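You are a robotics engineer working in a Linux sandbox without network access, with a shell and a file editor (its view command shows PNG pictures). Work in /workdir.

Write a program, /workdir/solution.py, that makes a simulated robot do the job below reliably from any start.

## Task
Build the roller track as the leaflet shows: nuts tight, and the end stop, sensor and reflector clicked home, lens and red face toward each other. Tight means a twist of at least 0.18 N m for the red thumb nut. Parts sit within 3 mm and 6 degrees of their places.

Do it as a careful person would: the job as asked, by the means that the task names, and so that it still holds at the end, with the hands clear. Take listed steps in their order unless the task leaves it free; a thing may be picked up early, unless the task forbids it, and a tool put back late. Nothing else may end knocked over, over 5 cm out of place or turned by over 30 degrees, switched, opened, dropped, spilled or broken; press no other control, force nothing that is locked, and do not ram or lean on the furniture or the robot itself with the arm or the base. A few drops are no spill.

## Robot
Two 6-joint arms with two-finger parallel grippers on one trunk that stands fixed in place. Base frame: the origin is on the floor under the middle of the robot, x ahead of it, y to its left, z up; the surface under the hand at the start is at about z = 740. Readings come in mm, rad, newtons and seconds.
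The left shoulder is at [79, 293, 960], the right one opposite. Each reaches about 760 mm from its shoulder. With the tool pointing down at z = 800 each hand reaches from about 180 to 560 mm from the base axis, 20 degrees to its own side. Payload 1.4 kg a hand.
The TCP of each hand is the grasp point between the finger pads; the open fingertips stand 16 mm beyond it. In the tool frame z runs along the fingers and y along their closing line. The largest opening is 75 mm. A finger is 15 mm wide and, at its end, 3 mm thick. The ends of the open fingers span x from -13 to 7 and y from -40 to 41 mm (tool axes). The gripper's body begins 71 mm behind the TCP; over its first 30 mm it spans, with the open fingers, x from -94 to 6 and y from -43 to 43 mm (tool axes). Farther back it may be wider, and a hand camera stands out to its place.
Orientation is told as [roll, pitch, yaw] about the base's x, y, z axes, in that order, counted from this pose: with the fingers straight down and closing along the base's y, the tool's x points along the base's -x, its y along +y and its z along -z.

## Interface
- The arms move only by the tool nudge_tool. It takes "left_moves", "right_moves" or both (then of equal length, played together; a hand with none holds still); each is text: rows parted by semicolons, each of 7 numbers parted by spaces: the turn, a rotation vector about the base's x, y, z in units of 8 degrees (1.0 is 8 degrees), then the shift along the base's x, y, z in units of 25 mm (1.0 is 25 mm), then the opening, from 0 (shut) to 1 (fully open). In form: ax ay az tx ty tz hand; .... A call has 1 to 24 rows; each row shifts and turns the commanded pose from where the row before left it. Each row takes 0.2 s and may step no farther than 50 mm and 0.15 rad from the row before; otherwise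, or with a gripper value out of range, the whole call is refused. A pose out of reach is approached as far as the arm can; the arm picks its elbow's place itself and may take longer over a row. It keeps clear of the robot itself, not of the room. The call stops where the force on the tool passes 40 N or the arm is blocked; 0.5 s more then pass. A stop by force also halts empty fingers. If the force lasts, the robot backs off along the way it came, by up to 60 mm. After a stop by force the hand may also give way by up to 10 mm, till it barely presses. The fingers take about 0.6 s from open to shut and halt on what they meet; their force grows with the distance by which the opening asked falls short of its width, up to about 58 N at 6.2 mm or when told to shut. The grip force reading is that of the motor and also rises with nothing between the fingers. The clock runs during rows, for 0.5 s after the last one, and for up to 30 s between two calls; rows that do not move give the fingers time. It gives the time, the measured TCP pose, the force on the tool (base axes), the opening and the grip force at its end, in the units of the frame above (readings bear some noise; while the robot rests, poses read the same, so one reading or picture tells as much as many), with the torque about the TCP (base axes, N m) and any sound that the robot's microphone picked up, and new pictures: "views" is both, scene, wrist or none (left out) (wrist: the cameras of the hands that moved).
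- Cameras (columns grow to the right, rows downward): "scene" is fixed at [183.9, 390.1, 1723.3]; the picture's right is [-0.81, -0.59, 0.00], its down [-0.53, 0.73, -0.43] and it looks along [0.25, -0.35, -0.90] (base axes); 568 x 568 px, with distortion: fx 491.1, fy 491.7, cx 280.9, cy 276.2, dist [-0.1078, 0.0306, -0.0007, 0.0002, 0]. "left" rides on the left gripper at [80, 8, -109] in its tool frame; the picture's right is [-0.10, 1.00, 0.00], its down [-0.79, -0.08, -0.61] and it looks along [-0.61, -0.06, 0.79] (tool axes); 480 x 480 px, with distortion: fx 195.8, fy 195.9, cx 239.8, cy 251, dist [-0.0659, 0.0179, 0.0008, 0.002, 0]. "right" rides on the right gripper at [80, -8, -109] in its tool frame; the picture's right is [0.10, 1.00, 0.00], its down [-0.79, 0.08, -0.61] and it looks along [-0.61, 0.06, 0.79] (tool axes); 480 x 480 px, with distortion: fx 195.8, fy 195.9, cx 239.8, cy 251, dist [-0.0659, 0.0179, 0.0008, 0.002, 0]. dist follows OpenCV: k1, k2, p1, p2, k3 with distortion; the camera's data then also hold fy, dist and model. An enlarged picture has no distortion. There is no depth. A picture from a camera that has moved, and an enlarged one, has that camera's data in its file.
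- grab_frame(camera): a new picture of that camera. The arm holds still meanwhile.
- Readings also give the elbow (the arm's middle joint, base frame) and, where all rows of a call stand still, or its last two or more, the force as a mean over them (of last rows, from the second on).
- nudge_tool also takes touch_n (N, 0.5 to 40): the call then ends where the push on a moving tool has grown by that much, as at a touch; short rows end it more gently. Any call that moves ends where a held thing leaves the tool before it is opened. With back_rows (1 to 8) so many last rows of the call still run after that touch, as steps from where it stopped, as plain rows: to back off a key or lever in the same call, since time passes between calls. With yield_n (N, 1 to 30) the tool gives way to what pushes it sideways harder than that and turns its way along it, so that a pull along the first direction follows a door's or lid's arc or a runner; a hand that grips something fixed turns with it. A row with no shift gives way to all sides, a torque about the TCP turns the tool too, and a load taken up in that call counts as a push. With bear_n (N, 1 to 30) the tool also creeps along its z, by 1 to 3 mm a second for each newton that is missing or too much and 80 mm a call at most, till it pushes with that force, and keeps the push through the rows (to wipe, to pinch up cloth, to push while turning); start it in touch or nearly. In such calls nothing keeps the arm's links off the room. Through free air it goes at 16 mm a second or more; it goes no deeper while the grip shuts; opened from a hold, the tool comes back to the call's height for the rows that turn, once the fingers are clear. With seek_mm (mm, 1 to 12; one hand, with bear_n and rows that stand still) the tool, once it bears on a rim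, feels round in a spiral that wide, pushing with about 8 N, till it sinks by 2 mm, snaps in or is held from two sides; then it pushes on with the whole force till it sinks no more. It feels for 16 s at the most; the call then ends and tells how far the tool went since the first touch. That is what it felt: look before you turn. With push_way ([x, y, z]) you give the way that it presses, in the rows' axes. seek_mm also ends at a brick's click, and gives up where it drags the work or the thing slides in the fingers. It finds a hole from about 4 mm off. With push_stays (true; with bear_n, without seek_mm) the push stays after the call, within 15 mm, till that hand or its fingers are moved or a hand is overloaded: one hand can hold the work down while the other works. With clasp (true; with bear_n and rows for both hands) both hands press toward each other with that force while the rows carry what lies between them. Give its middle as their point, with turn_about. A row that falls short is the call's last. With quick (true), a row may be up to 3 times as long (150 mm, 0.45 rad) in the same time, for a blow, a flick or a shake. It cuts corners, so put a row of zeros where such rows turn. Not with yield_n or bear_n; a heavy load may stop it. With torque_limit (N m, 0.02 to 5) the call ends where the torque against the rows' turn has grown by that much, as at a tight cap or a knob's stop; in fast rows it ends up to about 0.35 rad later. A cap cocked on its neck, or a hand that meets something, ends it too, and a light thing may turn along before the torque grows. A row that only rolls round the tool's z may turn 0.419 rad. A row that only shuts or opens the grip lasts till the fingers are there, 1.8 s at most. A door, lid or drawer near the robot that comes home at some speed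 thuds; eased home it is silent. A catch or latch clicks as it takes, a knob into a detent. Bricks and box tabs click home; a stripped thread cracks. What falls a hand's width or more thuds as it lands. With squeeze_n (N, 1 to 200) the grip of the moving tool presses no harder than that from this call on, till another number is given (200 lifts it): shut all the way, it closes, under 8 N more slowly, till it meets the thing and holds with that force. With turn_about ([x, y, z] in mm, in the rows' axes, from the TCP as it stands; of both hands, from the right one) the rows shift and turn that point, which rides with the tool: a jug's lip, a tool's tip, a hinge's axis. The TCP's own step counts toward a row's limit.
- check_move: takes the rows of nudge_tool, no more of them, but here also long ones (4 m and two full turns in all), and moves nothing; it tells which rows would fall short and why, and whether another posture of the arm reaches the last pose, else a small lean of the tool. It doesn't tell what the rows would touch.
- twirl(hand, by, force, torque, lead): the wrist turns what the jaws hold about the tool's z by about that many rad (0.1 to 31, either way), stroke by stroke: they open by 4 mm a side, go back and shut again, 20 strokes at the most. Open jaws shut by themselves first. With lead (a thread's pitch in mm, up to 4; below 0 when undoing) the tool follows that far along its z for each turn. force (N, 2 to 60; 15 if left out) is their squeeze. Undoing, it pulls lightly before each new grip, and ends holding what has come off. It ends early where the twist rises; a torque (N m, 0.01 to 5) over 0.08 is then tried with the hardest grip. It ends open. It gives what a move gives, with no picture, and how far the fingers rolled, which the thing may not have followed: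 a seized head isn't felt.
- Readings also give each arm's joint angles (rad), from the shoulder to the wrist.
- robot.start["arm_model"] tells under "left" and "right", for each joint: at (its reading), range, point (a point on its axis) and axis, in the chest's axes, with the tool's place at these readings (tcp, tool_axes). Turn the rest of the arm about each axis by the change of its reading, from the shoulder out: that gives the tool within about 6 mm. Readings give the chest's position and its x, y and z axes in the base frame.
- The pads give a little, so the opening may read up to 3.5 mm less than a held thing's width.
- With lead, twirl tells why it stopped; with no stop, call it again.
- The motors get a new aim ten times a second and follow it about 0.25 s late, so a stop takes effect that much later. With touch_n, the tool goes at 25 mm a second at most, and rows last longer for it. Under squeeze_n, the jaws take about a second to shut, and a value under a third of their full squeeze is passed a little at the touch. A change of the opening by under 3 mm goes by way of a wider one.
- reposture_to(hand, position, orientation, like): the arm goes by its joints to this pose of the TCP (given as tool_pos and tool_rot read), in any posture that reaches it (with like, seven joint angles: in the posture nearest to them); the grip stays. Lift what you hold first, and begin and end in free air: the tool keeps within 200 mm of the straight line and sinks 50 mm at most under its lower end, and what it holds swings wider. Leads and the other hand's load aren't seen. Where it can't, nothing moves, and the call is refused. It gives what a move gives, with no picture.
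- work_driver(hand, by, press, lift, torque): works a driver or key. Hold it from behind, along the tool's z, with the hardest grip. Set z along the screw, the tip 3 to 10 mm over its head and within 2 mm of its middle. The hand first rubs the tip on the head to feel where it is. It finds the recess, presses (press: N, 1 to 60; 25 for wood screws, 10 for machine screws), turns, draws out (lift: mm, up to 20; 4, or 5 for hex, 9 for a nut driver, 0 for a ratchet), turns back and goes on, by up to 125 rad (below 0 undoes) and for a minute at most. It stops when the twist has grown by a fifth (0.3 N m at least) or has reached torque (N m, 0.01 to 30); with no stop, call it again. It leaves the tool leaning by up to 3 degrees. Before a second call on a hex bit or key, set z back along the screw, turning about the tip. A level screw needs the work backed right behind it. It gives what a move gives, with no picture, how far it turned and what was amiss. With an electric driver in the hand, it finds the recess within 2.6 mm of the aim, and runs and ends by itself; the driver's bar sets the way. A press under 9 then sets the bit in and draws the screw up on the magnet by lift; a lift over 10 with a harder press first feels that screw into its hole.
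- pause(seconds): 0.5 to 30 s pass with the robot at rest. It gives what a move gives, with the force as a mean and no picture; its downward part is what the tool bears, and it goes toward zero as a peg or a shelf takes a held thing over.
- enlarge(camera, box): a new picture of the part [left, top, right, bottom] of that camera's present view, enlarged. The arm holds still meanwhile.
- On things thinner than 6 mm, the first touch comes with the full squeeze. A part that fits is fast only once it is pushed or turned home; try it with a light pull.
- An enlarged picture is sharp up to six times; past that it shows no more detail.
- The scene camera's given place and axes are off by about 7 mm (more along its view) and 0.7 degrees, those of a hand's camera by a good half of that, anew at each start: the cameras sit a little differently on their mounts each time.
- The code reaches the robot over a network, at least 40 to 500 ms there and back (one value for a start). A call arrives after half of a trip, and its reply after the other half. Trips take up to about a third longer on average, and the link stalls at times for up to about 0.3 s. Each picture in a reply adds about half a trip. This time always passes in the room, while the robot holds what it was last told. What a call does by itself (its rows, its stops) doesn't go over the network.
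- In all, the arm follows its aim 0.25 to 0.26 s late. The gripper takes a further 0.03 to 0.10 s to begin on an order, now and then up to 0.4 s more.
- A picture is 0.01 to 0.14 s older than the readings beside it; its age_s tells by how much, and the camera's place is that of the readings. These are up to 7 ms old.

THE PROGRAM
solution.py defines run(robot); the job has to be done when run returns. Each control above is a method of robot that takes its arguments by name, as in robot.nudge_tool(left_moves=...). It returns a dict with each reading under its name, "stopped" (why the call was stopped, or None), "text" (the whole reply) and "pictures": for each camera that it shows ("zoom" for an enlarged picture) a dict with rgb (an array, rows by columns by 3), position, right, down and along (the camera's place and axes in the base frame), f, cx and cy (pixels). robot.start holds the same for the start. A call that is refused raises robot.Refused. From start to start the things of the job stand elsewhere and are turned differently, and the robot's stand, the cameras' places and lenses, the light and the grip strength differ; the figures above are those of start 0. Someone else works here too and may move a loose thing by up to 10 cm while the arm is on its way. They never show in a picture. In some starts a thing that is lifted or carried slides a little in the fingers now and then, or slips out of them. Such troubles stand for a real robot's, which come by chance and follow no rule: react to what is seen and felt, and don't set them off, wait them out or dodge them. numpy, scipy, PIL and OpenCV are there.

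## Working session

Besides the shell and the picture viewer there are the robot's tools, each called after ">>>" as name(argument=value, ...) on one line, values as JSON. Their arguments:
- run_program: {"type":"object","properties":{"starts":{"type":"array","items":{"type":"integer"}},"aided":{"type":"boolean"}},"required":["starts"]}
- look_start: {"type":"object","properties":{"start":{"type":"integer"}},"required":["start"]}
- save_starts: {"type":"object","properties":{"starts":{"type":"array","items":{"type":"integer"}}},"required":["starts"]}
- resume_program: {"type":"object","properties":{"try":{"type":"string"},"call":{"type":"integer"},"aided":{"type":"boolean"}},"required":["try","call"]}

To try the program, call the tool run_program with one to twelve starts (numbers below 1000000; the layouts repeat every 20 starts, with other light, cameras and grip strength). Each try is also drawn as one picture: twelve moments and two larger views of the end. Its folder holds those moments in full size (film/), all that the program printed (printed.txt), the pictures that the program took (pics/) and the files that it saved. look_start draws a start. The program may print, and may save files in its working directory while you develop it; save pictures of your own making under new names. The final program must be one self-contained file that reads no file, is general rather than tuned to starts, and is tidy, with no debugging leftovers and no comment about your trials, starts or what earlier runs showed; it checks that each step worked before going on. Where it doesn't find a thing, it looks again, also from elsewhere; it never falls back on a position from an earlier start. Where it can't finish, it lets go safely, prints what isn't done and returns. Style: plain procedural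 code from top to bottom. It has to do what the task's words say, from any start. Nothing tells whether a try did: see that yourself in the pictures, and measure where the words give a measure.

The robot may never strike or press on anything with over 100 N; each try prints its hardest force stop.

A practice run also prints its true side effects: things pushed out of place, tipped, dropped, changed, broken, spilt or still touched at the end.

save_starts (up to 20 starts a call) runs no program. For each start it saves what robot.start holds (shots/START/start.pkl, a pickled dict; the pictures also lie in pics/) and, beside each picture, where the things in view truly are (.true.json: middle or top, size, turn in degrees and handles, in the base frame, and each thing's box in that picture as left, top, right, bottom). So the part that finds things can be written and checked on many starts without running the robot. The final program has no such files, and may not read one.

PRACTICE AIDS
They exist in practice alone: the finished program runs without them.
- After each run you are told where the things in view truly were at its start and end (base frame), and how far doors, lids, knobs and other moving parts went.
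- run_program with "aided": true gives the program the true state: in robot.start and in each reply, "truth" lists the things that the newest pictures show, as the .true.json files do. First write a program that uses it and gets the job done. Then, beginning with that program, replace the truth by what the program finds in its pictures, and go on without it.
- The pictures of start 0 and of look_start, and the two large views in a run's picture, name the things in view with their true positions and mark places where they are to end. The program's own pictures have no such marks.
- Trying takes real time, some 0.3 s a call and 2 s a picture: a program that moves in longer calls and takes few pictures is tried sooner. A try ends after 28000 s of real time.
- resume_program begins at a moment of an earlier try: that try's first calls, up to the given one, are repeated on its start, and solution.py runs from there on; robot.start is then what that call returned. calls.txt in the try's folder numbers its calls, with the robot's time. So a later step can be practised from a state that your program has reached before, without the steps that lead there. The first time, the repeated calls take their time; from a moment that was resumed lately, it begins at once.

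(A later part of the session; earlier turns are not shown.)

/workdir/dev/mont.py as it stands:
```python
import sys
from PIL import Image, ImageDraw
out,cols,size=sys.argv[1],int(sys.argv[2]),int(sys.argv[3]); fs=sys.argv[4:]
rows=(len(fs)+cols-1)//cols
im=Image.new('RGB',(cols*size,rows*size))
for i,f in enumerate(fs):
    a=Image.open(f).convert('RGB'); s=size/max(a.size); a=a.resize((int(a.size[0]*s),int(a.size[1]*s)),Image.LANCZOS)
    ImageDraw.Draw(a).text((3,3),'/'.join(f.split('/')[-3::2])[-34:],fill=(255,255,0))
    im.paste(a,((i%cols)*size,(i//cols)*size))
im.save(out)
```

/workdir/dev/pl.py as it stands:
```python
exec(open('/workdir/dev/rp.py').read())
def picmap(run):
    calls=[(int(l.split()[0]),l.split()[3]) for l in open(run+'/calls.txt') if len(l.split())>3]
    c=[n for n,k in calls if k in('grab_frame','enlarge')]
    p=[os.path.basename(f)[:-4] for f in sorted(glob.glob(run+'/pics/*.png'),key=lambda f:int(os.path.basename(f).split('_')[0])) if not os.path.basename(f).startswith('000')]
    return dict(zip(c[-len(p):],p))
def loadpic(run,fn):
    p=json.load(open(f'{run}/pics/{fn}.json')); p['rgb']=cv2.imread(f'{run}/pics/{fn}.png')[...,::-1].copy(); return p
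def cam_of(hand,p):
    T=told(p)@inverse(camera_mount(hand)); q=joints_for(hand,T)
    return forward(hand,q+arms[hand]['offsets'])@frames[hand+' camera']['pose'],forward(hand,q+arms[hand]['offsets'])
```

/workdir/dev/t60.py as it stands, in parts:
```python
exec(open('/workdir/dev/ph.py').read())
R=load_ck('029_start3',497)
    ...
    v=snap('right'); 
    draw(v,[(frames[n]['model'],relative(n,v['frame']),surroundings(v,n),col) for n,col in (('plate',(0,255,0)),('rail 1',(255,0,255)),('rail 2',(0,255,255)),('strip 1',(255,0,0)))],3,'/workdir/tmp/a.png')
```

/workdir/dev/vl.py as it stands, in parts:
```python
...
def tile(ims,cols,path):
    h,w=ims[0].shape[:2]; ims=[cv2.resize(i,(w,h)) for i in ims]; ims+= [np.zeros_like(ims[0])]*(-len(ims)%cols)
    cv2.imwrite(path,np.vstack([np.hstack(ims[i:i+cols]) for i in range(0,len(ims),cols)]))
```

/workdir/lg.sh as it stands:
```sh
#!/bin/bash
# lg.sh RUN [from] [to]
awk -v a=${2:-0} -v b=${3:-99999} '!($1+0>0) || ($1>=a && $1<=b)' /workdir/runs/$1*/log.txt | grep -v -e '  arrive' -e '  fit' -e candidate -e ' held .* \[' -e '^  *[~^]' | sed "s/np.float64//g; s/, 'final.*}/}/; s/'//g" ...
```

View /workdir/tmp/m1.png

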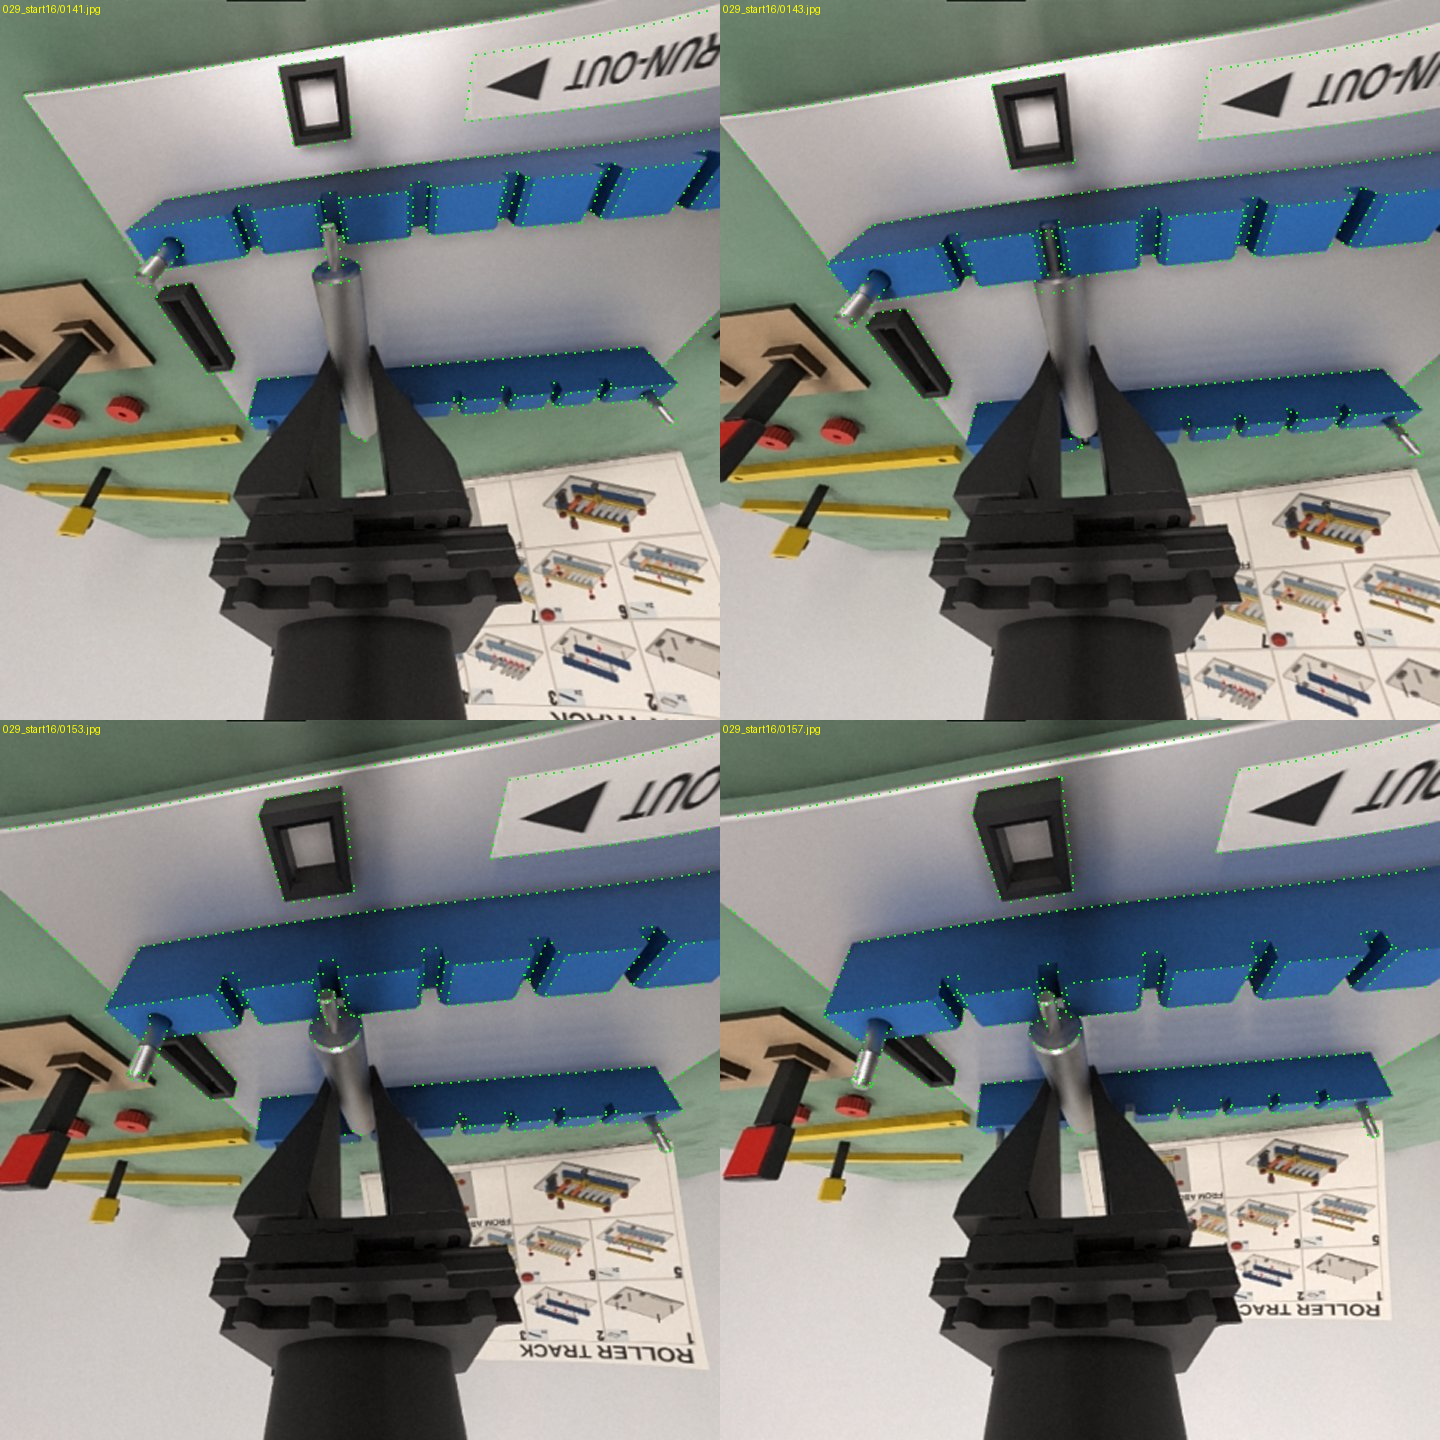

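```bash
cd /workdir && cat > dev/t61.py <<'E'
exec(open('/workdir/dev/ph.py').read())
run='/workdir/runs/029_start16'; m=picmap(run); ims=[]
for c in (135,137,139,141,143,155,157,161,171,173,175,177):
    p=loadpic(run,m[c]); im=p['rgb'][160:330,185:275,::-1] if c>150 else p['rgb'][135:305,185:275,::-1]
    im=cv2.resize(im,None,fx=4,fy=4,interpolation=cv2.INTER_CUBIC); cv2.putText(im,str(c),(5,20),0,.7,(0,255,255),2); ims.append(im)
tile(ims,6,'/workdir/tmp/a.png')
E
python dev/t61.py
```

```text
(no output)
```

View /workdir/tmp/a.png

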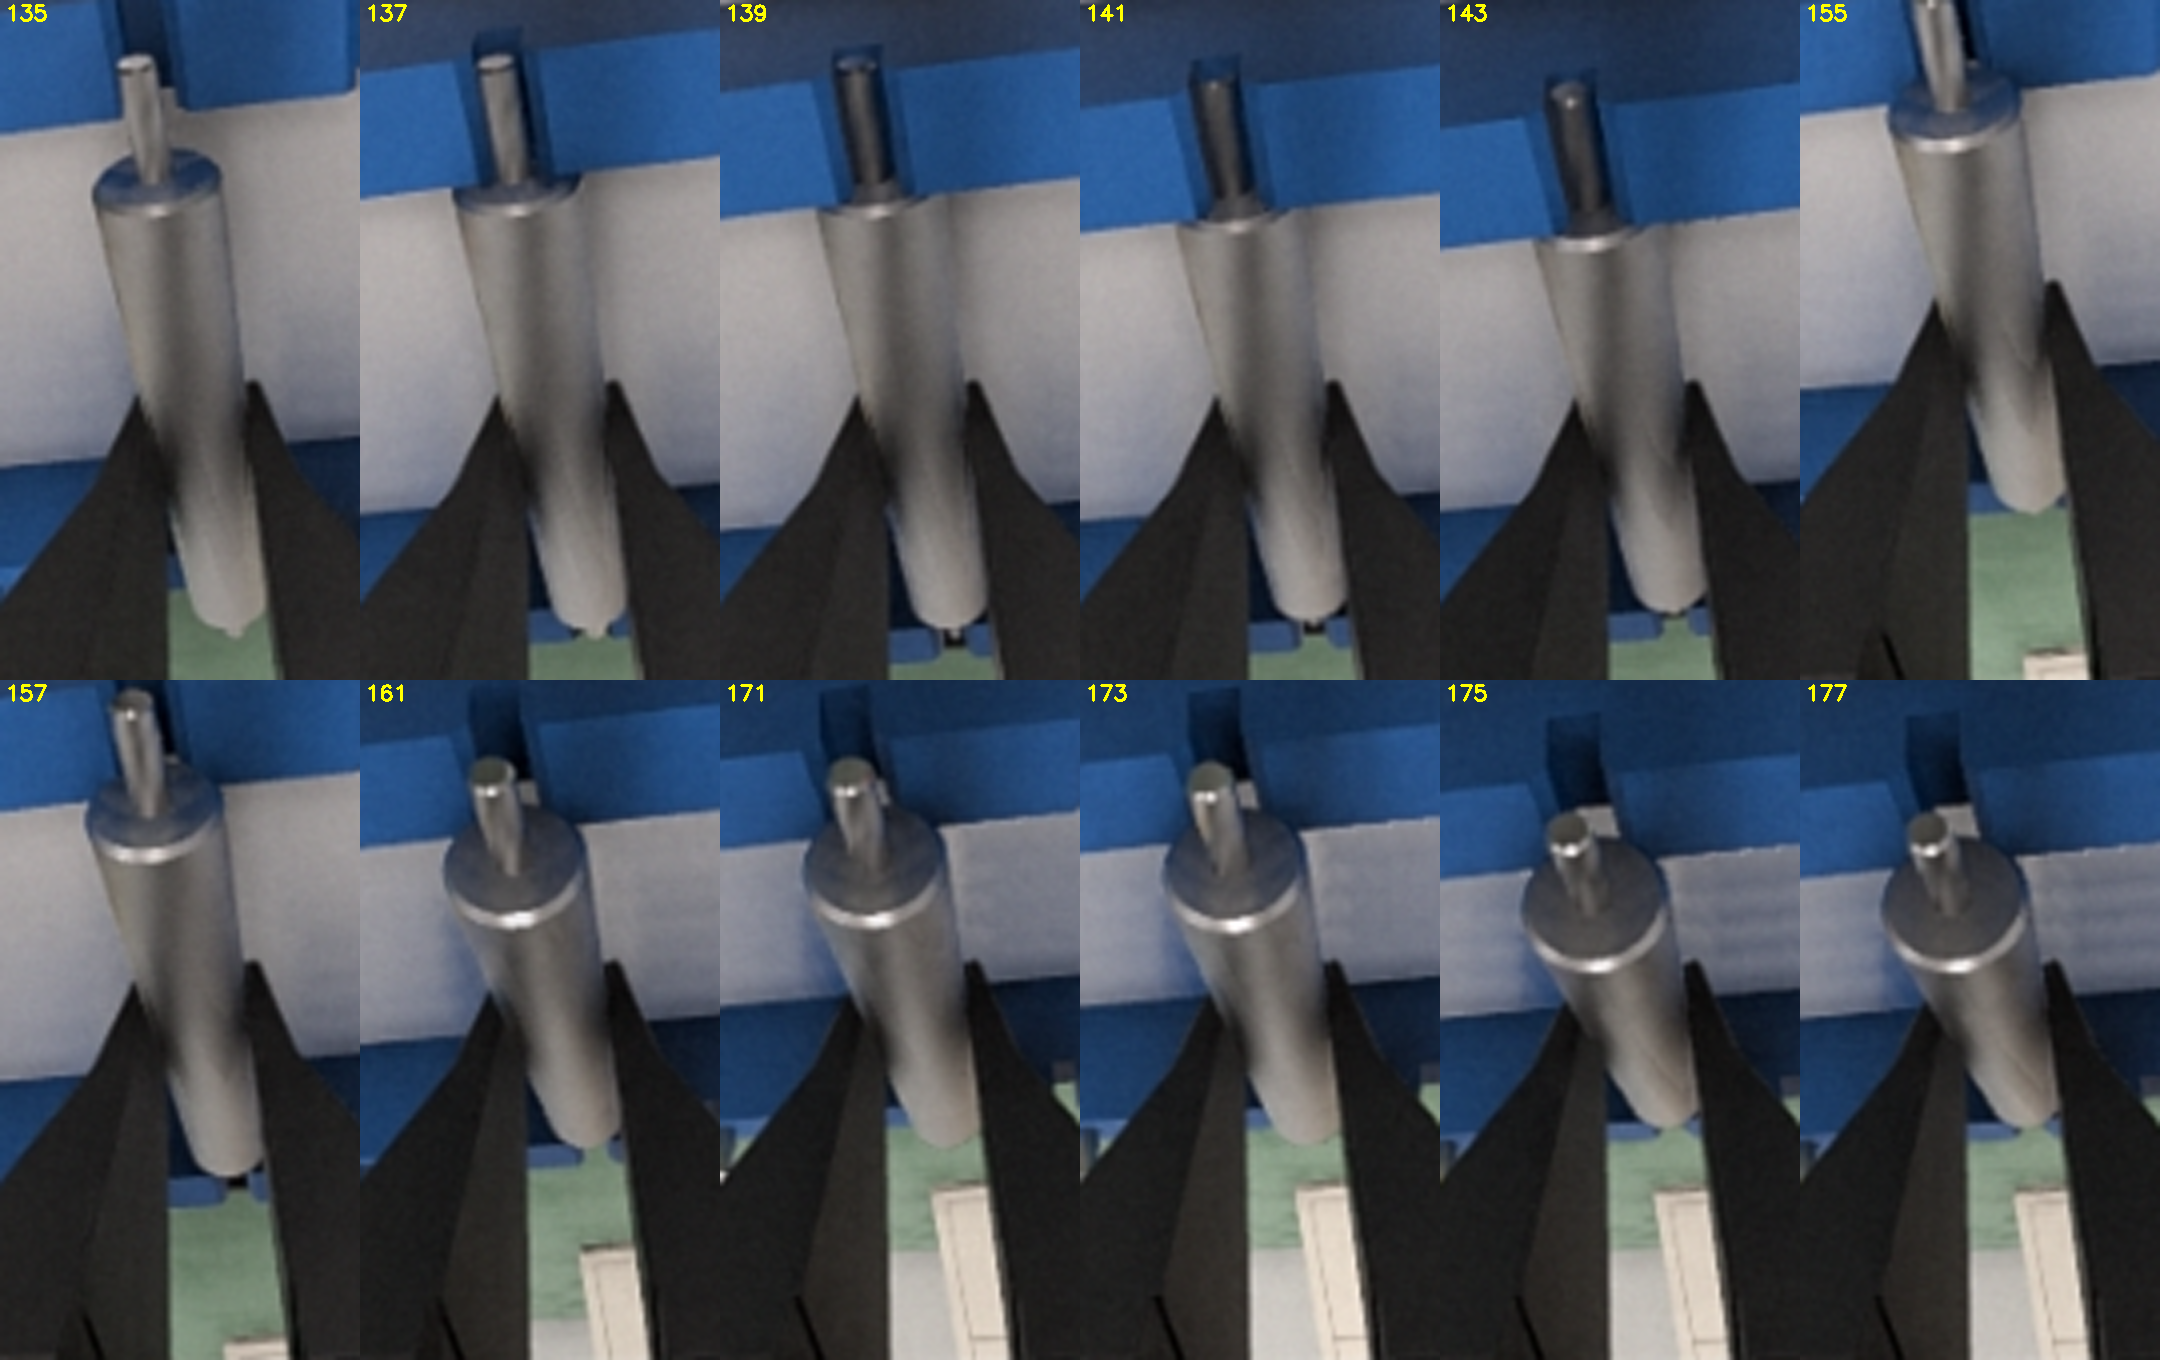

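```bash
cd /workdir && python - <<'E'
import re,glob,numpy as np
np.set_printoptions(precision=1,suppress=True,linewidth=200)
for f in sorted(glob.glob('runs/029_*/log.txt')):
    prev=None; lastfit=''; print('==',f)
    for l in open(f):
        if ' take ' in l: prev=None; pitch=re.search(r"'pitch': (\d+)",l)[1]
        m=re.match(r"\s*(\d+)\s+\S+   fit (\w+ ?\d?) ov(\d+) (.*)",l)
        if m: lastfit=m[3]+' '+m[4]
        m=re.match(r"\s*(\d+)\s+\S+ held (\w+ ?\d?) \[(.*?)\] \[(.*?)\]",l)
        if m:
            v=np.r_[np.array(m[3].split(),float),np.array(m[4].split(),float)]
            if prev is not None:
                d=(v-prev+180)%360-180
                if np.abs(d[:3]).max()>1.5 or abs(d[4])>2: print(m[1],m[2],pitch,d[[0,2,4]],lastfit)
            prev=v
E
```

```text
== runs/029_start0/log.txt
253 steel 1 0 [ 1.3 -2.7  1.8] 169 share 0.83 sup 0.66 n 35 surprise 1.0 slack 10
259 steel 1 0 [-0.5 -1.9  3.5] 171 share 0.87 sup 0.79 n 31 surprise 0.9 slack 4
263 steel 1 0 [-0.6  4.  -4.7] 172 share 0.82 sup 0.63 n 33 surprise 1.7 slack 4
332 steel 4 10 [-0.2 -2.8  3.7] 192 share 0.73 sup 0.58 n 33 surprise 1.1 slack 4
334 steel 4 10 [-0.5  2.3 -0.4] 193 share 0.65 sup 0.67 n 26 surprise 6.3 slack 0
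368 steel 5 10 [ 0.4 -4.5  5.2] 202 share 0.87 sup 0.72 n 30 surprise 2.9 slack 4
370 steel 5 10 [ 2.  -4.4  5.2] 203 share 0.85 sup 0.74 n 34 surprise 4.1 slack 4
398 steel 5 10 [-2.3  4.7 -4.1] 212 share 0.96 sup 0.87 n 24 surprise 1.0 slack 10
401 steel 5 10 [ 0.8  2.2 -2.1] 213 share 0.93 sup 0.84 n 27 surprise 2.4 slack 4
905 nut 1 0 [-0.3 -2.9 -0.7] 359 share 0.65 sup 0.46 n 17 surprise 0.4 slack 4
931 nut 1 0 [ 2.2 -1.  -5.2] 366 share 0.82 sup 0.58 n 17 surprise 0.4 slack 10
1055 nut 1 0 [-2.1  2.4 -3.2] 397 share 0.67 sup 0.35 n 15 surprise 1.3 slack 4
== runs/029_start11/log.txt
== runs/029_start16/log.txt
139 steel 2 10 [-0.4 -1.8  3.2] 143 share 0.65 sup 0.53 n 34 surprise 0.4 slack 10
141 steel 2 10 [ 0.8 -1.4  3. ] 144 share 0.91 sup 0.85 n 22 surprise 1.8 slack 4
143 steel 2 10 [-0.4  2.6  0.4] 145 share 0.86 sup 0.75 n 22 surprise 2.6 slack 10
149 steel 2 10 [-3.8  5.6 -2.6] 147 share 1.00 sup 1.00 n 16 surprise 7.5 slack 0
157 steel 2 10 [ 1.1 -0.3  4.4] 151 share 0.93 sup 0.83 n 30 surprise 1.1 slack 4
159 steel 2 10 [-0.6 -0.3  4.5] 152 share 0.96 sup 0.92 n 23 surprise 1.0 slack 4
161 steel 2 10 [-0.7  0.7  4.9] 153 share 0.95 sup 0.88 n 22 surprise 1.3 slack 4
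177 steel 2 10 [-0.3 -0.1  5.9] 159 share 1.00 sup 1.00 n 14 surprise 1.9 slack 4
187 steel 2 10 [-0.3  0.4  3.3] 163 share 0.75 sup 0.78 n 12 surprise 0.6 slack 4
195 steel 2 10 [-1.9 -4.8  3.4] 166 share 0.87 sup 0.79 n 23 surprise 0.4 slack 10
259 steel 2 10 [ 1.2  1.7 -0.3] 188 share 0.86 sup 0.77 n 22 surprise 0.9 slack 0
269 steel 2 10 [ 1.6 -1.   1.8] 192 share 0.77 sup 0.77 n 13 surprise 2.2 slack 4
558 strip 1 40 [-1.7 -1.4  0.9] 284 share 0.98 sup 0.91 n 60 surprise 1.6 slack 0
== runs/029_start3/log.txt
197 steel 2 10 [-1.2  1.8 -1.1] 160 share 0.60 sup 0.53 n 20 surprise 1.1 slack 4
279 steel 5 0 [ 1.7 -3.5  2.2] 184 share 0.77 sup 0.51 n 35 surprise 3.0 slack 4
283 steel 5 0 [-1.7  3.3 -1.9] 185 share 0.78 sup 0.51 n 32 surprise 0.5 slack 10
== runs/029_start5/log.txt
66 rail 1 20 [ 2.   1.  -3.4] 116 share 0.97 sup 0.91 n 112 surprise 2.1 slack 4
123 steel 2 10 [-0.9  3.  -2.3] 133 share 0.91 sup 0.83 n 33 surprise 1.8 slack 4
150 steel 1 10 [-2.5  4.1 -1.4] 142 share 0.88 sup 0.78 n 17 surprise 1.7 slack 4
174 steel 3 10 [-1.3  3.6 -2.3] 150 share 0.92 sup 0.78 n 24 surprise 1.2 slack 4
349 strip 2 30 [-1.  -1.7 -1. ] 203 share 1.00 sup 0.98 n 81 surprise 1.0 slack 0
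== runs/029_start7/log.txt
```

```bash
cd /workdir && awk '$1>=84 && $1<=112' runs/029_start0/log.txt | cut -c1-330 | grep -v -e "fit plate" -e "fit rail 1"; grep -n -i -E "slid|slip|moved by|thud" runs/*/printed.txt runs/*/log.txt | grep -v "stops so far" | cut -c1-160 | head -20
```

```text
  84  136.2 FITTED rail 1 True [[-1.01, -0.65, 0.54], [-1.01, -0.47, 0.83]]
  84  136.2 CHECKPOINT rail 1 fitted resume at 83
  84  136.2 take left rail 2 {'pitch': 40, 'width': 25.8, 'opening': 28.400000000000002, 'loose': 28.400000000000002, 'final': False, 'cost': np.float64(2.04)} [687.42, 211.81, 739.65] 0.13
  86  144.8   arrive l free move [195. 284.  14.] off [0.27 1.3  0.18] dq [-2 -2  5 -5  2  1] F [1.5 0.6 2. ]
  87  144.8   fit rail 2 ov124 share 0.98 sup 0.91 n 201 surprise 1.9 slack 0
  88  147.3   arrive l free move [  1.   2. -33.] off [-0.86 -0.24  0.18] dq [ 1  0 -4  9  2 -1] F [-0.1 -0.9  1.1]
  89  147.3   fit rail 2 ov125 share 0.96 sup 0.89 n 197 surprise 0.5 slack 0
  90  149.1   arrive l free move [1. 1. 0.] off [-2.22  1.67 -4.93] dq [-1  2 13 -7  4 -4] F [-8.5  0.9  2.5]
  91  150.4   arrive l free move [ 2. -2.  5.] off [-1.28  1.14 -3.62] dq [-2  7 -3  5 -2 -1] F [-3.8 -0.2 -1.6]
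  92  151.6   arrive l free move [ 1. -1.  4.] off [ 0.44 -0.18 -0.63] dq [ 0  2  0 -4 -1  1] F [ 2.  -0.1 -1.3]
  93  153.3   arrive l free move [ -0.  -0. -13.] off [1.49 1.16 3.48] dq [-1 -2 -8  6  1 -4] F [-5.4  1.1  2.2]
  94  154.5   arrive l free move [-2. -1. -3.] off [ 0.73 -0.39 -2.41] dq [ 0  8 -5 -4 -1  0] F [-2.   0.3  2.1]
  95  155.8   arrive l free move [-1.  0.  2.] off [-2.11  0.2  -2.89] dq [ 0  0  9 -2 -2 -4] F [-7.6  1.4  0.3]
  96  157.0   arrive l free move [ 3. -0.  2.] off [ 3.92 -0.42  4.88] dq [  0   0 -13  -2   0   0] F [-6.2  1.2  0.2]
  96  157.0 miss rail 2 [-5.86, -0.35, 0.25, 0.01, -0.01, 0.01]
  97  158.4 width rail 2 24.8
  98  160.7   arrive l free move [ 0. -0. 25.] off [0.42 0.36 0.84] dq [ 0  1 -5  4  1  0] F [-0.6  0.7 -3.9]
  99  160.7   fit rail 2 ov126 share 0.98 sup 0.95 n 184 surprise 1.3 slack 0
  99  160.7 held rail 2 [ 26.66 -15.87  36.79] [-139.3    0.4   89.4]
  99  160.7 park rail 2 [550.0, 260.0, 739.65] 90.0
 101  169.0 CALL nudge_tool {'left_moves': 6} -> None | heard: thud ['heard']
 101  169.0   arrive l free move [-139.   48.    4.] off [5.29 1.19 5.18] dq [ -2  -5   1 -23   1  -4] F [-2.6 -1.1  1.9]
 102  169.0 TROUBLE the rail 2 has slipped out
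 103  170.6 CALL nudge_tool {'left_moves': 2} -> stopped in row 1 (left hand): the held thing left the tool; the commanded pose is now the measured one | stopped in row 1 (left hand): the held thing left the tool; the commanded pose is now the measured one ['stopped in row 1 (left hand)']
 103  170.6 TROUBLE the arm did not get there: stopped in row 1 (left hand): the held thing left the tool; the commanded pose is now the measured one
 104  171.9   arrive l push move [0. 0. 0.] off [ 0.03 -0.    0.01] dq [0 0 0 0 0 0] F [ 0.5 -0.4  0.4]
 105  174.1   arrive l free move [ 0.  0. 30.] off [0.64 0.13 1.22] dq [-1 -3  3 -7 -1  0] F [ 0.5  0.  -1.4]
 107  176.6   arrive l free move [ 0.  0. 70.] off [-9.3   0.52 -9.09] dq [ 0  1 15 24  0  0] F [-0.2  0.  -2.6]
 108  176.6 candidate rail 2 0.40 [565. 245.] [0.95]
 108  176.6   fit rail 2 ov127 share 0.98 sup 0.83 n 209 surprise 10.2 slack 0
 108  176.6   fit rail 2 ov128 share 0.94 sup 0.63 n 178 surprise 0.8 slack 0
 108  176.6 take left rail 2 {'pitch': 10, 'width': 16, 'opening': 28, 'loose': 28, 'final': True, 'cost': 0.04000000000000001} [555.12, 258.5, 740.13] 0.09
 109  184.0   arrive l free move [ 12.  14. -81.] off [ -8.18   2.09 -11.81] dq [  5 -29 104 -69  23  10] F [ 0.8 -0.7  0.8]
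 110  184.0   fit rail 2 ov129 share 0.98 sup 0.98 n 127 surprise 1.2 slack 0
 111  186.5   arrive l free move [  6.  -2. -24.] off [-6.04  1.67 -7.27] dq [  4 -16  61 -41  18   8] F [-6.8  0.9  2.5]
 112  186.5   fit rail 2 ov130 share 0.99 sup 0.99 n 120 surprise 0.2 slack 0
runs/029_start0/log.txt:245: 101  169.0 CALL nudge_tool {'left_moves': 6} -> None | heard: thud ['heard']
runs/029_start0/log.txt:247: 102  169.0 TROUBLE the rail 2 has slipped out
```

```bash
cd /workdir && grep -h -o "heard[^[]*" runs/029_*/log.txt | sort | uniq -c; W=200 ./lg.sh 029_start5 1098 1150 | grep -v "stops so far" | head -40; cat runs/029_start5/printed.txt | tail -30
```

```text
     12 heard']
      5 heard: pop 
      6 heard: snap 
      1 heard: thud 
1098 1574.7 TIGHT nut 4 [[0.24, -0.56, 0.15]]
1098 1574.7 CHECKPOINT nut 4 fitted resume at 1097
1098 1574.7 take right stop {pitch: 0, width: 8, opening: 22.0, loose: 22} [413.48, -315.63, 748.34] 0.0
1103 1583.7 miss stop [0.2, 0.23, 0.58, 0.0, 0.0, 0.0]
1104 1584.9 width stop 7.0
1109 1592.4 CHECKPOINT stop held resume at 1108
1111 1594.1 line stop 16.5 [[0.07, 0.13, -1.22], [-0.01, 0.13, -1.19]]
1113 1596.0 pressed stop [[0.59, -0.59, 1.38], [0.54, -0.59, 1.12]] (0, 0)
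1114 1597.4 CALL nudge_tool {right_moves: 2} -> None | heard: snap [heard]
1115 1597.4 home stop 6 [[0.32, -0.3, 0.33], [0.31, -0.3, 0.21]] [2.8, 0.9, 5.2] False
1117 1598.7 home stop 12 [[0.32, -0.34, 0.31], [0.32, -0.34, 0.28]] [4.2, 1.4, 10.9] False
1119 1600.1 home stop 18 [[0.26, -0.28, 0.21], [0.25, -0.28, 0.12]] [-6.5, -1.6, 18.2] False
1121 1601.4 home stop 24 [[0.32, -0.32, 0.33], [0.33, -0.32, 0.26]] [0.8, 0.4, 21.7] False
1123 1602.7 home stop 30 [[0.19, -0.25, -0.14], [0.21, -0.25, -0.11]] [-3.0, -1.8, 29.3] False
1123 1602.7 TROUBLE the stop does not click
1125 1606.2 CALL nudge_tool {right_moves: 7} -> None | heard: pop [heard]
1127 1607.2 CHECKPOINT stop held resume at 1126
1132 1611.9 line stop 16.5 [[0.13, 0.81, 0.33], [-0.27, 0.81, 0.53]]
1134 1614.3 pressed stop [[0.09, -0.74, 2.69], [0.13, -0.74, 2.51]] (0, 0)
1135 1615.8 CALL nudge_tool {right_moves: 3} -> None | heard: snap [heard]
1136 1615.8 home stop 6 [[0.21, -0.32, 0.23], [0.28, -0.32, 0.13]] [1.8, 1.2, 8.4] False
1138 1617.2 home stop 12 [[0.28, -0.38, 0.33], [0.34, -0.38, 0.29]] [3.7, 0.8, 10.5] False
1140 1618.5 home stop 18 [[0.27, -0.33, 0.28], [0.32, -0.33, 0.31]] [-2.8, -0.1, 16.2] False
1142 1619.8 home stop 24 [[0.35, -0.52, 0.34], [0.38, -0.52, 0.08]] [-6.9, -1.9, 22.5] False
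1144 1621.2 home stop 30 [[0.36, -0.64, 0.45], [0.39, -0.64, 0.31]] [2.2, 1.1, 27.8] False
1144 1621.2 TROUBLE the stop does not click
1146 1624.7 CALL nudge_tool {right_moves: 7} -> None | heard: pop [heard]
1148 1625.7 CHECKPOINT stop held resume at 1147
  File "solution.py", line 2212, in dev_run
    main(robot)
  File "solution.py", line 2221, in main
    build()
  File "solution.py", line 2129, in build
    persist(fit_part, name, places)
  File "solution.py", line 2119, in persist
    return step(*arguments)
  File "solution.py", line 2065, in fit_part
    (click_home if kind in (stop, sensor, reflector) else push_home)(hand, place)
  File "solution.py", line 1978, in click_home
    raise Trouble(fthe {name} does not click)
^^^^^^^^^^
  File "solution.py", line 1978, in click_home
    raise Trouble(f'the {name} does not click')
<run_path>.Trouble: the stop does not click

real 2670 s
```

```bash
cd /workdir && W=170 ./lg.sh 029_start0 752 900 | grep -v "stops so far" | grep -v -e "^ " -e '^[A-Z<^]' -e XXXX; W=170 ./lg.sh 029_start0 752 900 | grep -v "stops so far" | grep -E "^ *[0-9]+ " | head -60
```

```text
 752 1177.3 FITTED strip 2 True [[-0.31, 0.13, 1.65], [-0.35, -1.8, -1.96]]
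 752 1177.3 CHECKPOINT strip 2 fitted resume at 751
 752 1177.3 take right nut 1 {pitch: 30, width: 25.4, opening: 37.4, loose: 37.4} [308.4, -309.87, 739.51] 0.49
 758 1192.9 miss nut 1 [-0.65, -0.07, 0.2, 0.0, 0.0, -0.0]
 759 1194.4 width nut 1 23.9
 764 1205.0 CHECKPOINT nut 1 held resume at 763
 769 1211.6 line nut 1 16.0 [[-0.38, -0.65, -3.28]]
 771 1214.2 pressed nut 1 [[1.15, -1.66, 9.2]] (0, 0)
 776 1220.7 line nut 1 16.0 [[2.4, -2.96, -5.49]]
 780 1225.6 line nut 1 16.0 [[-0.8, -0.58, -1.55]]
 782 1228.2 pressed nut 1 [[-0.11, -1.24, 9.35]] (0, 0)
 786 1233.1 line nut 1 16.0 [[0.67, -0.27, 0.85]]
 788 1236.3 pressed nut 1 [[-0.37, -0.8, 9.48]] (-1.3, 0)
 793 1242.8 line nut 1 16.0 [[0.65, -1.35, -2.44]]
 797 1247.3 line nut 1 16.0 [[-0.5, 0.42, -2.38]]
 799 1249.9 pressed nut 1 [[0.6, -1.27, 9.41]] (1.3, 0)
 804 1256.1 line nut 1 16.0 [[-0.47, 0.66, -0.52]]
 806 1259.3 pressed nut 1 [[0.73, -0.05, 9.3]] (0, -1.3)
 811 1265.6 line nut 1 16.0 [[-0.28, -1.61, -2.34]]
 813 1267.6 line nut 1 16.0 [[0.41, -0.82, 0.55]]
 815 1270.8 pressed nut 1 [[1.3, -1.59, 9.33]] (0, 1.3)
 821 1278.5 line nut 1 16.0 [[-0.16, -2.53, -4.15]]
 824 1281.8 line nut 1 16.0 [[0.13, 0.12, -0.53]]
 826 1284.8 pressed nut 1 [[-1.63, 1.41, 9.37]] (-2.6, 0)
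 829 1288.7 line nut 1 16.0 [[0.23, 0.02, -1.35]]
 831 1291.3 pressed nut 1 [[4.02, -3.59, 4.39]] (2.6, 0)
 835 1297.1 FITTED nut 1 False [[4.12, -3.54, 4.6]]
 837 1299.8 FITTED nut 1 False [[4.18, -3.47, 4.6]]
 854 1333.8 TROUBLE the nut 1 has not stayed in its place
 854 1333.8 take left nut 1 {pitch: 0, width: 25.4, opening: 37.4, loose: 37.4} [415.17, 181.82, 739.45] 0.0
 874 1374.4 TROUBLE the nut 1 had moved
 874 1374.4 take left nut 1 {pitch: 0, width: 25.4, opening: 37.4, loose: 37.4} [408.13, 175.88, 739.46] 0.0
 885 1393.2 miss nut 1 [2.42, 0.24, 1.42, 0.01, 0.02, 0.0]
 886 1394.7 width nut 1 22.3
 890 1403.0 CHECKPOINT nut 1 held resume at 889
 895 1410.3 line nut 1 16.0 [[9.91, 17.69, 9.07]]
 900 1417.8 line nut 1 16.0 [[6.35, 13.52, 8.26]]
```

```bash
cd /workdir && awk '$1>=756 && $1<=838' runs/029_start0/log.txt | cut -c1-200 | grep -E "fit (nut|plate)|held nut|pressed" | head -24;  awk '$1>=829 && $1<=838' runs/029_start0/log.txt | cut -c1-200 | grep -E "fit |held nut|pressed"
```

```text
 757 1190.6   fit nut 1 ov319 share 0.69 sup 0.67 n 42 surprise 0.4 slack 0
 761 1196.6   fit nut 1 ov320 share 0.95 sup 0.93 n 21 surprise 0.5 slack 0
 761 1196.6 held nut 1 [ 5.85 -0.06 18.71] [-150.5    0.1   90. ]
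 764 1205.0   fit plate ov321 share 0.90 sup 0.54 n 147 surprise 14.4 slack 0
 764 1205.0   fit nut 1 ov321 share 0.95 sup 0.64 n 21 surprise 0.2 slack 0
 764 1205.0 held nut 1 [ 5.86 -0.08 18.83] [-150.7    0.1   90. ]
 769 1211.6   fit plate ov322 share 0.93 sup 0.76 n 59 surprise 0.6 slack 0
 769 1211.6   fit nut 1 ov322 share 0.89 sup 0.63 n 18 surprise 0.1 slack 0
 769 1211.6 held nut 1 [ 5.76 -0.1  18.79] [-150.8    0.1   90. ]
 771 1214.2   fit plate ov323 share 0.94 sup 0.66 n 53 surprise 1.0 slack 0
 771 1214.2   fit nut 1 ov323 share 1.00 sup 0.85 n 21 surprise 0.2 slack 0
 771 1214.2 held nut 1 [ 5.57 -0.12 18.87] [-150.9    0.1   90. ]
 771 1214.2 pressed nut 1 [[1.15, -1.66, 9.2]] (0, 0)
 776 1220.7   fit plate ov324 share 0.92 sup 0.65 n 60 surprise 0.8 slack 0
 776 1220.7   fit nut 1 ov324 share 1.00 sup 0.69 n 21 surprise 0.1 slack 0
 776 1220.7 held nut 1 [ 5.45 -0.12 18.95] [-151.     0.1   90. ]
 780 1225.6   fit plate ov325 share 0.93 sup 0.75 n 59 surprise 0.2 slack 0
 780 1225.6   fit nut 1 ov325 share 0.95 sup 0.67 n 20 surprise 0.1 slack 0
 780 1225.6 held nut 1 [ 5.46 -0.12 18.98] [-151.1    0.1   90. ]
 782 1228.2   fit plate ov326 share 0.93 sup 0.79 n 57 surprise 0.8 slack 0
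 782 1228.2   fit nut 1 ov326 share 0.95 sup 0.92 n 20 surprise 0.1 slack 0
 782 1228.2 held nut 1 [ 5.38 -0.12 19.05] [-151.1    0.1   90. ]
 782 1228.2 pressed nut 1 [[-0.11, -1.24, 9.35]] (0, 0)
 786 1233.1   fit plate ov327 share 0.98 sup 0.92 n 60 surprise 1.1 slack 0
 829 1288.7   fit plate ov340 share 0.92 sup 0.57 n 64 surprise 1.3 slack 0
 829 1288.7   fit rail 1 ov340 share 0.88 sup 0.47 n 8 surprise 0.1 slack 0
 829 1288.7   fit rail 2 ov340 share 0.65 sup 0.60 n 23 surprise 0.2 slack 0
 829 1288.7   fit strip 1 ov340 share 0.99 sup 0.85 n 75 surprise 0.8 slack 0
 829 1288.7   fit strip 2 ov340 share 0.90 sup 0.78 n 10 surprise 0.2 slack 0
 829 1288.7   fit nut 1 ov340 share 1.00 sup 0.80 n 18 surprise 0.0 slack 0
 829 1288.7 held nut 1 [ 4.9  -0.1  19.53] [-151.6    0.1   90. ]
 831 1291.3   fit plate ov341 share 0.98 sup 0.75 n 55 surprise 0.3 slack 0
 831 1291.3   fit rail 1 ov341 share 0.00 sup 0.00 n 0 surprise 0.0 slack 0
 831 1291.3   fit rail 2 ov341 share 0.57 sup 0.43 n 30 surprise 0.6 slack 0
 831 1291.3   fit strip 1 ov341 share 1.00 sup 1.00 n 65 surprise 0.1 slack 0
 831 1291.3   fit strip 2 ov341 share 0.89 sup 0.72 n 9 surprise 0.3 slack 0
 831 1291.3   fit nut 1 ov341 share 1.00 sup 0.63 n 18 surprise 0.2 slack 0
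 831 1291.3 held nut 1 [ 4.77 -0.09 19.57] [-151.6    0.1   90. ]
 831 1291.3 pressed nut 1 [[4.02, -3.59, 4.39]] (2.6, 0)
 835 1297.1   fit plate ov342 share 0.98 sup 0.58 n 122 surprise 2.0 slack 0
 835 1297.1   fit rail 1 ov342 share 0.00 sup 0.00 n 0 surprise 0.0 slack 0
 835 1297.1   fit rail 2 ov342 share 0.33 sup 0.44 n 15 surprise 0.1 slack 0
 835 1297.1   fit strip 1 ov342 share 0.90 sup 0.67 n 89 surprise 8.0 slack 0
 835 1297.1   fit strip 2 ov342 share 0.94 sup 0.90 n 33 surprise 0.5 slack 0
 835 1297.1   fit nut 1 ov342 share 0.31 sup 0.32 n 29 surprise 5.6 slack 4
 837 1299.8   fit plate ov343 share 0.99 sup 0.78 n 125 surprise 2.4 slack 0
 837 1299.8   fit rail 1 ov343 share 0.00 sup 0.00 n 0 surprise 0.0 slack 0
 837 1299.8   fit rail 2 ov343 share 0.29 sup 0.41 n 14 surprise 0.0 slack 0
 837 1299.8   fit strip 1 ov343 share 0.95 sup 0.81 n 61 surprise 1.3 slack 0
 837 1299.8   fit strip 2 ov343 share 0.96 sup 0.94 n 27 surprise 0.4 slack 0
 837 1299.8   fit nut 1 ov343 share 0.17 sup 0.20 n 30 surprise 8.2 slack 0
```

```bash
cd /workdir && python dev/mont.py tmp/m1.png 2 720 runs/029_start0/ov/0321.jpg runs/029_start0/ov/0323.jpg runs/029_start0/ov/0341.jpg runs/029_start0/ov/0343.jpg
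```

```text
(no output)
```

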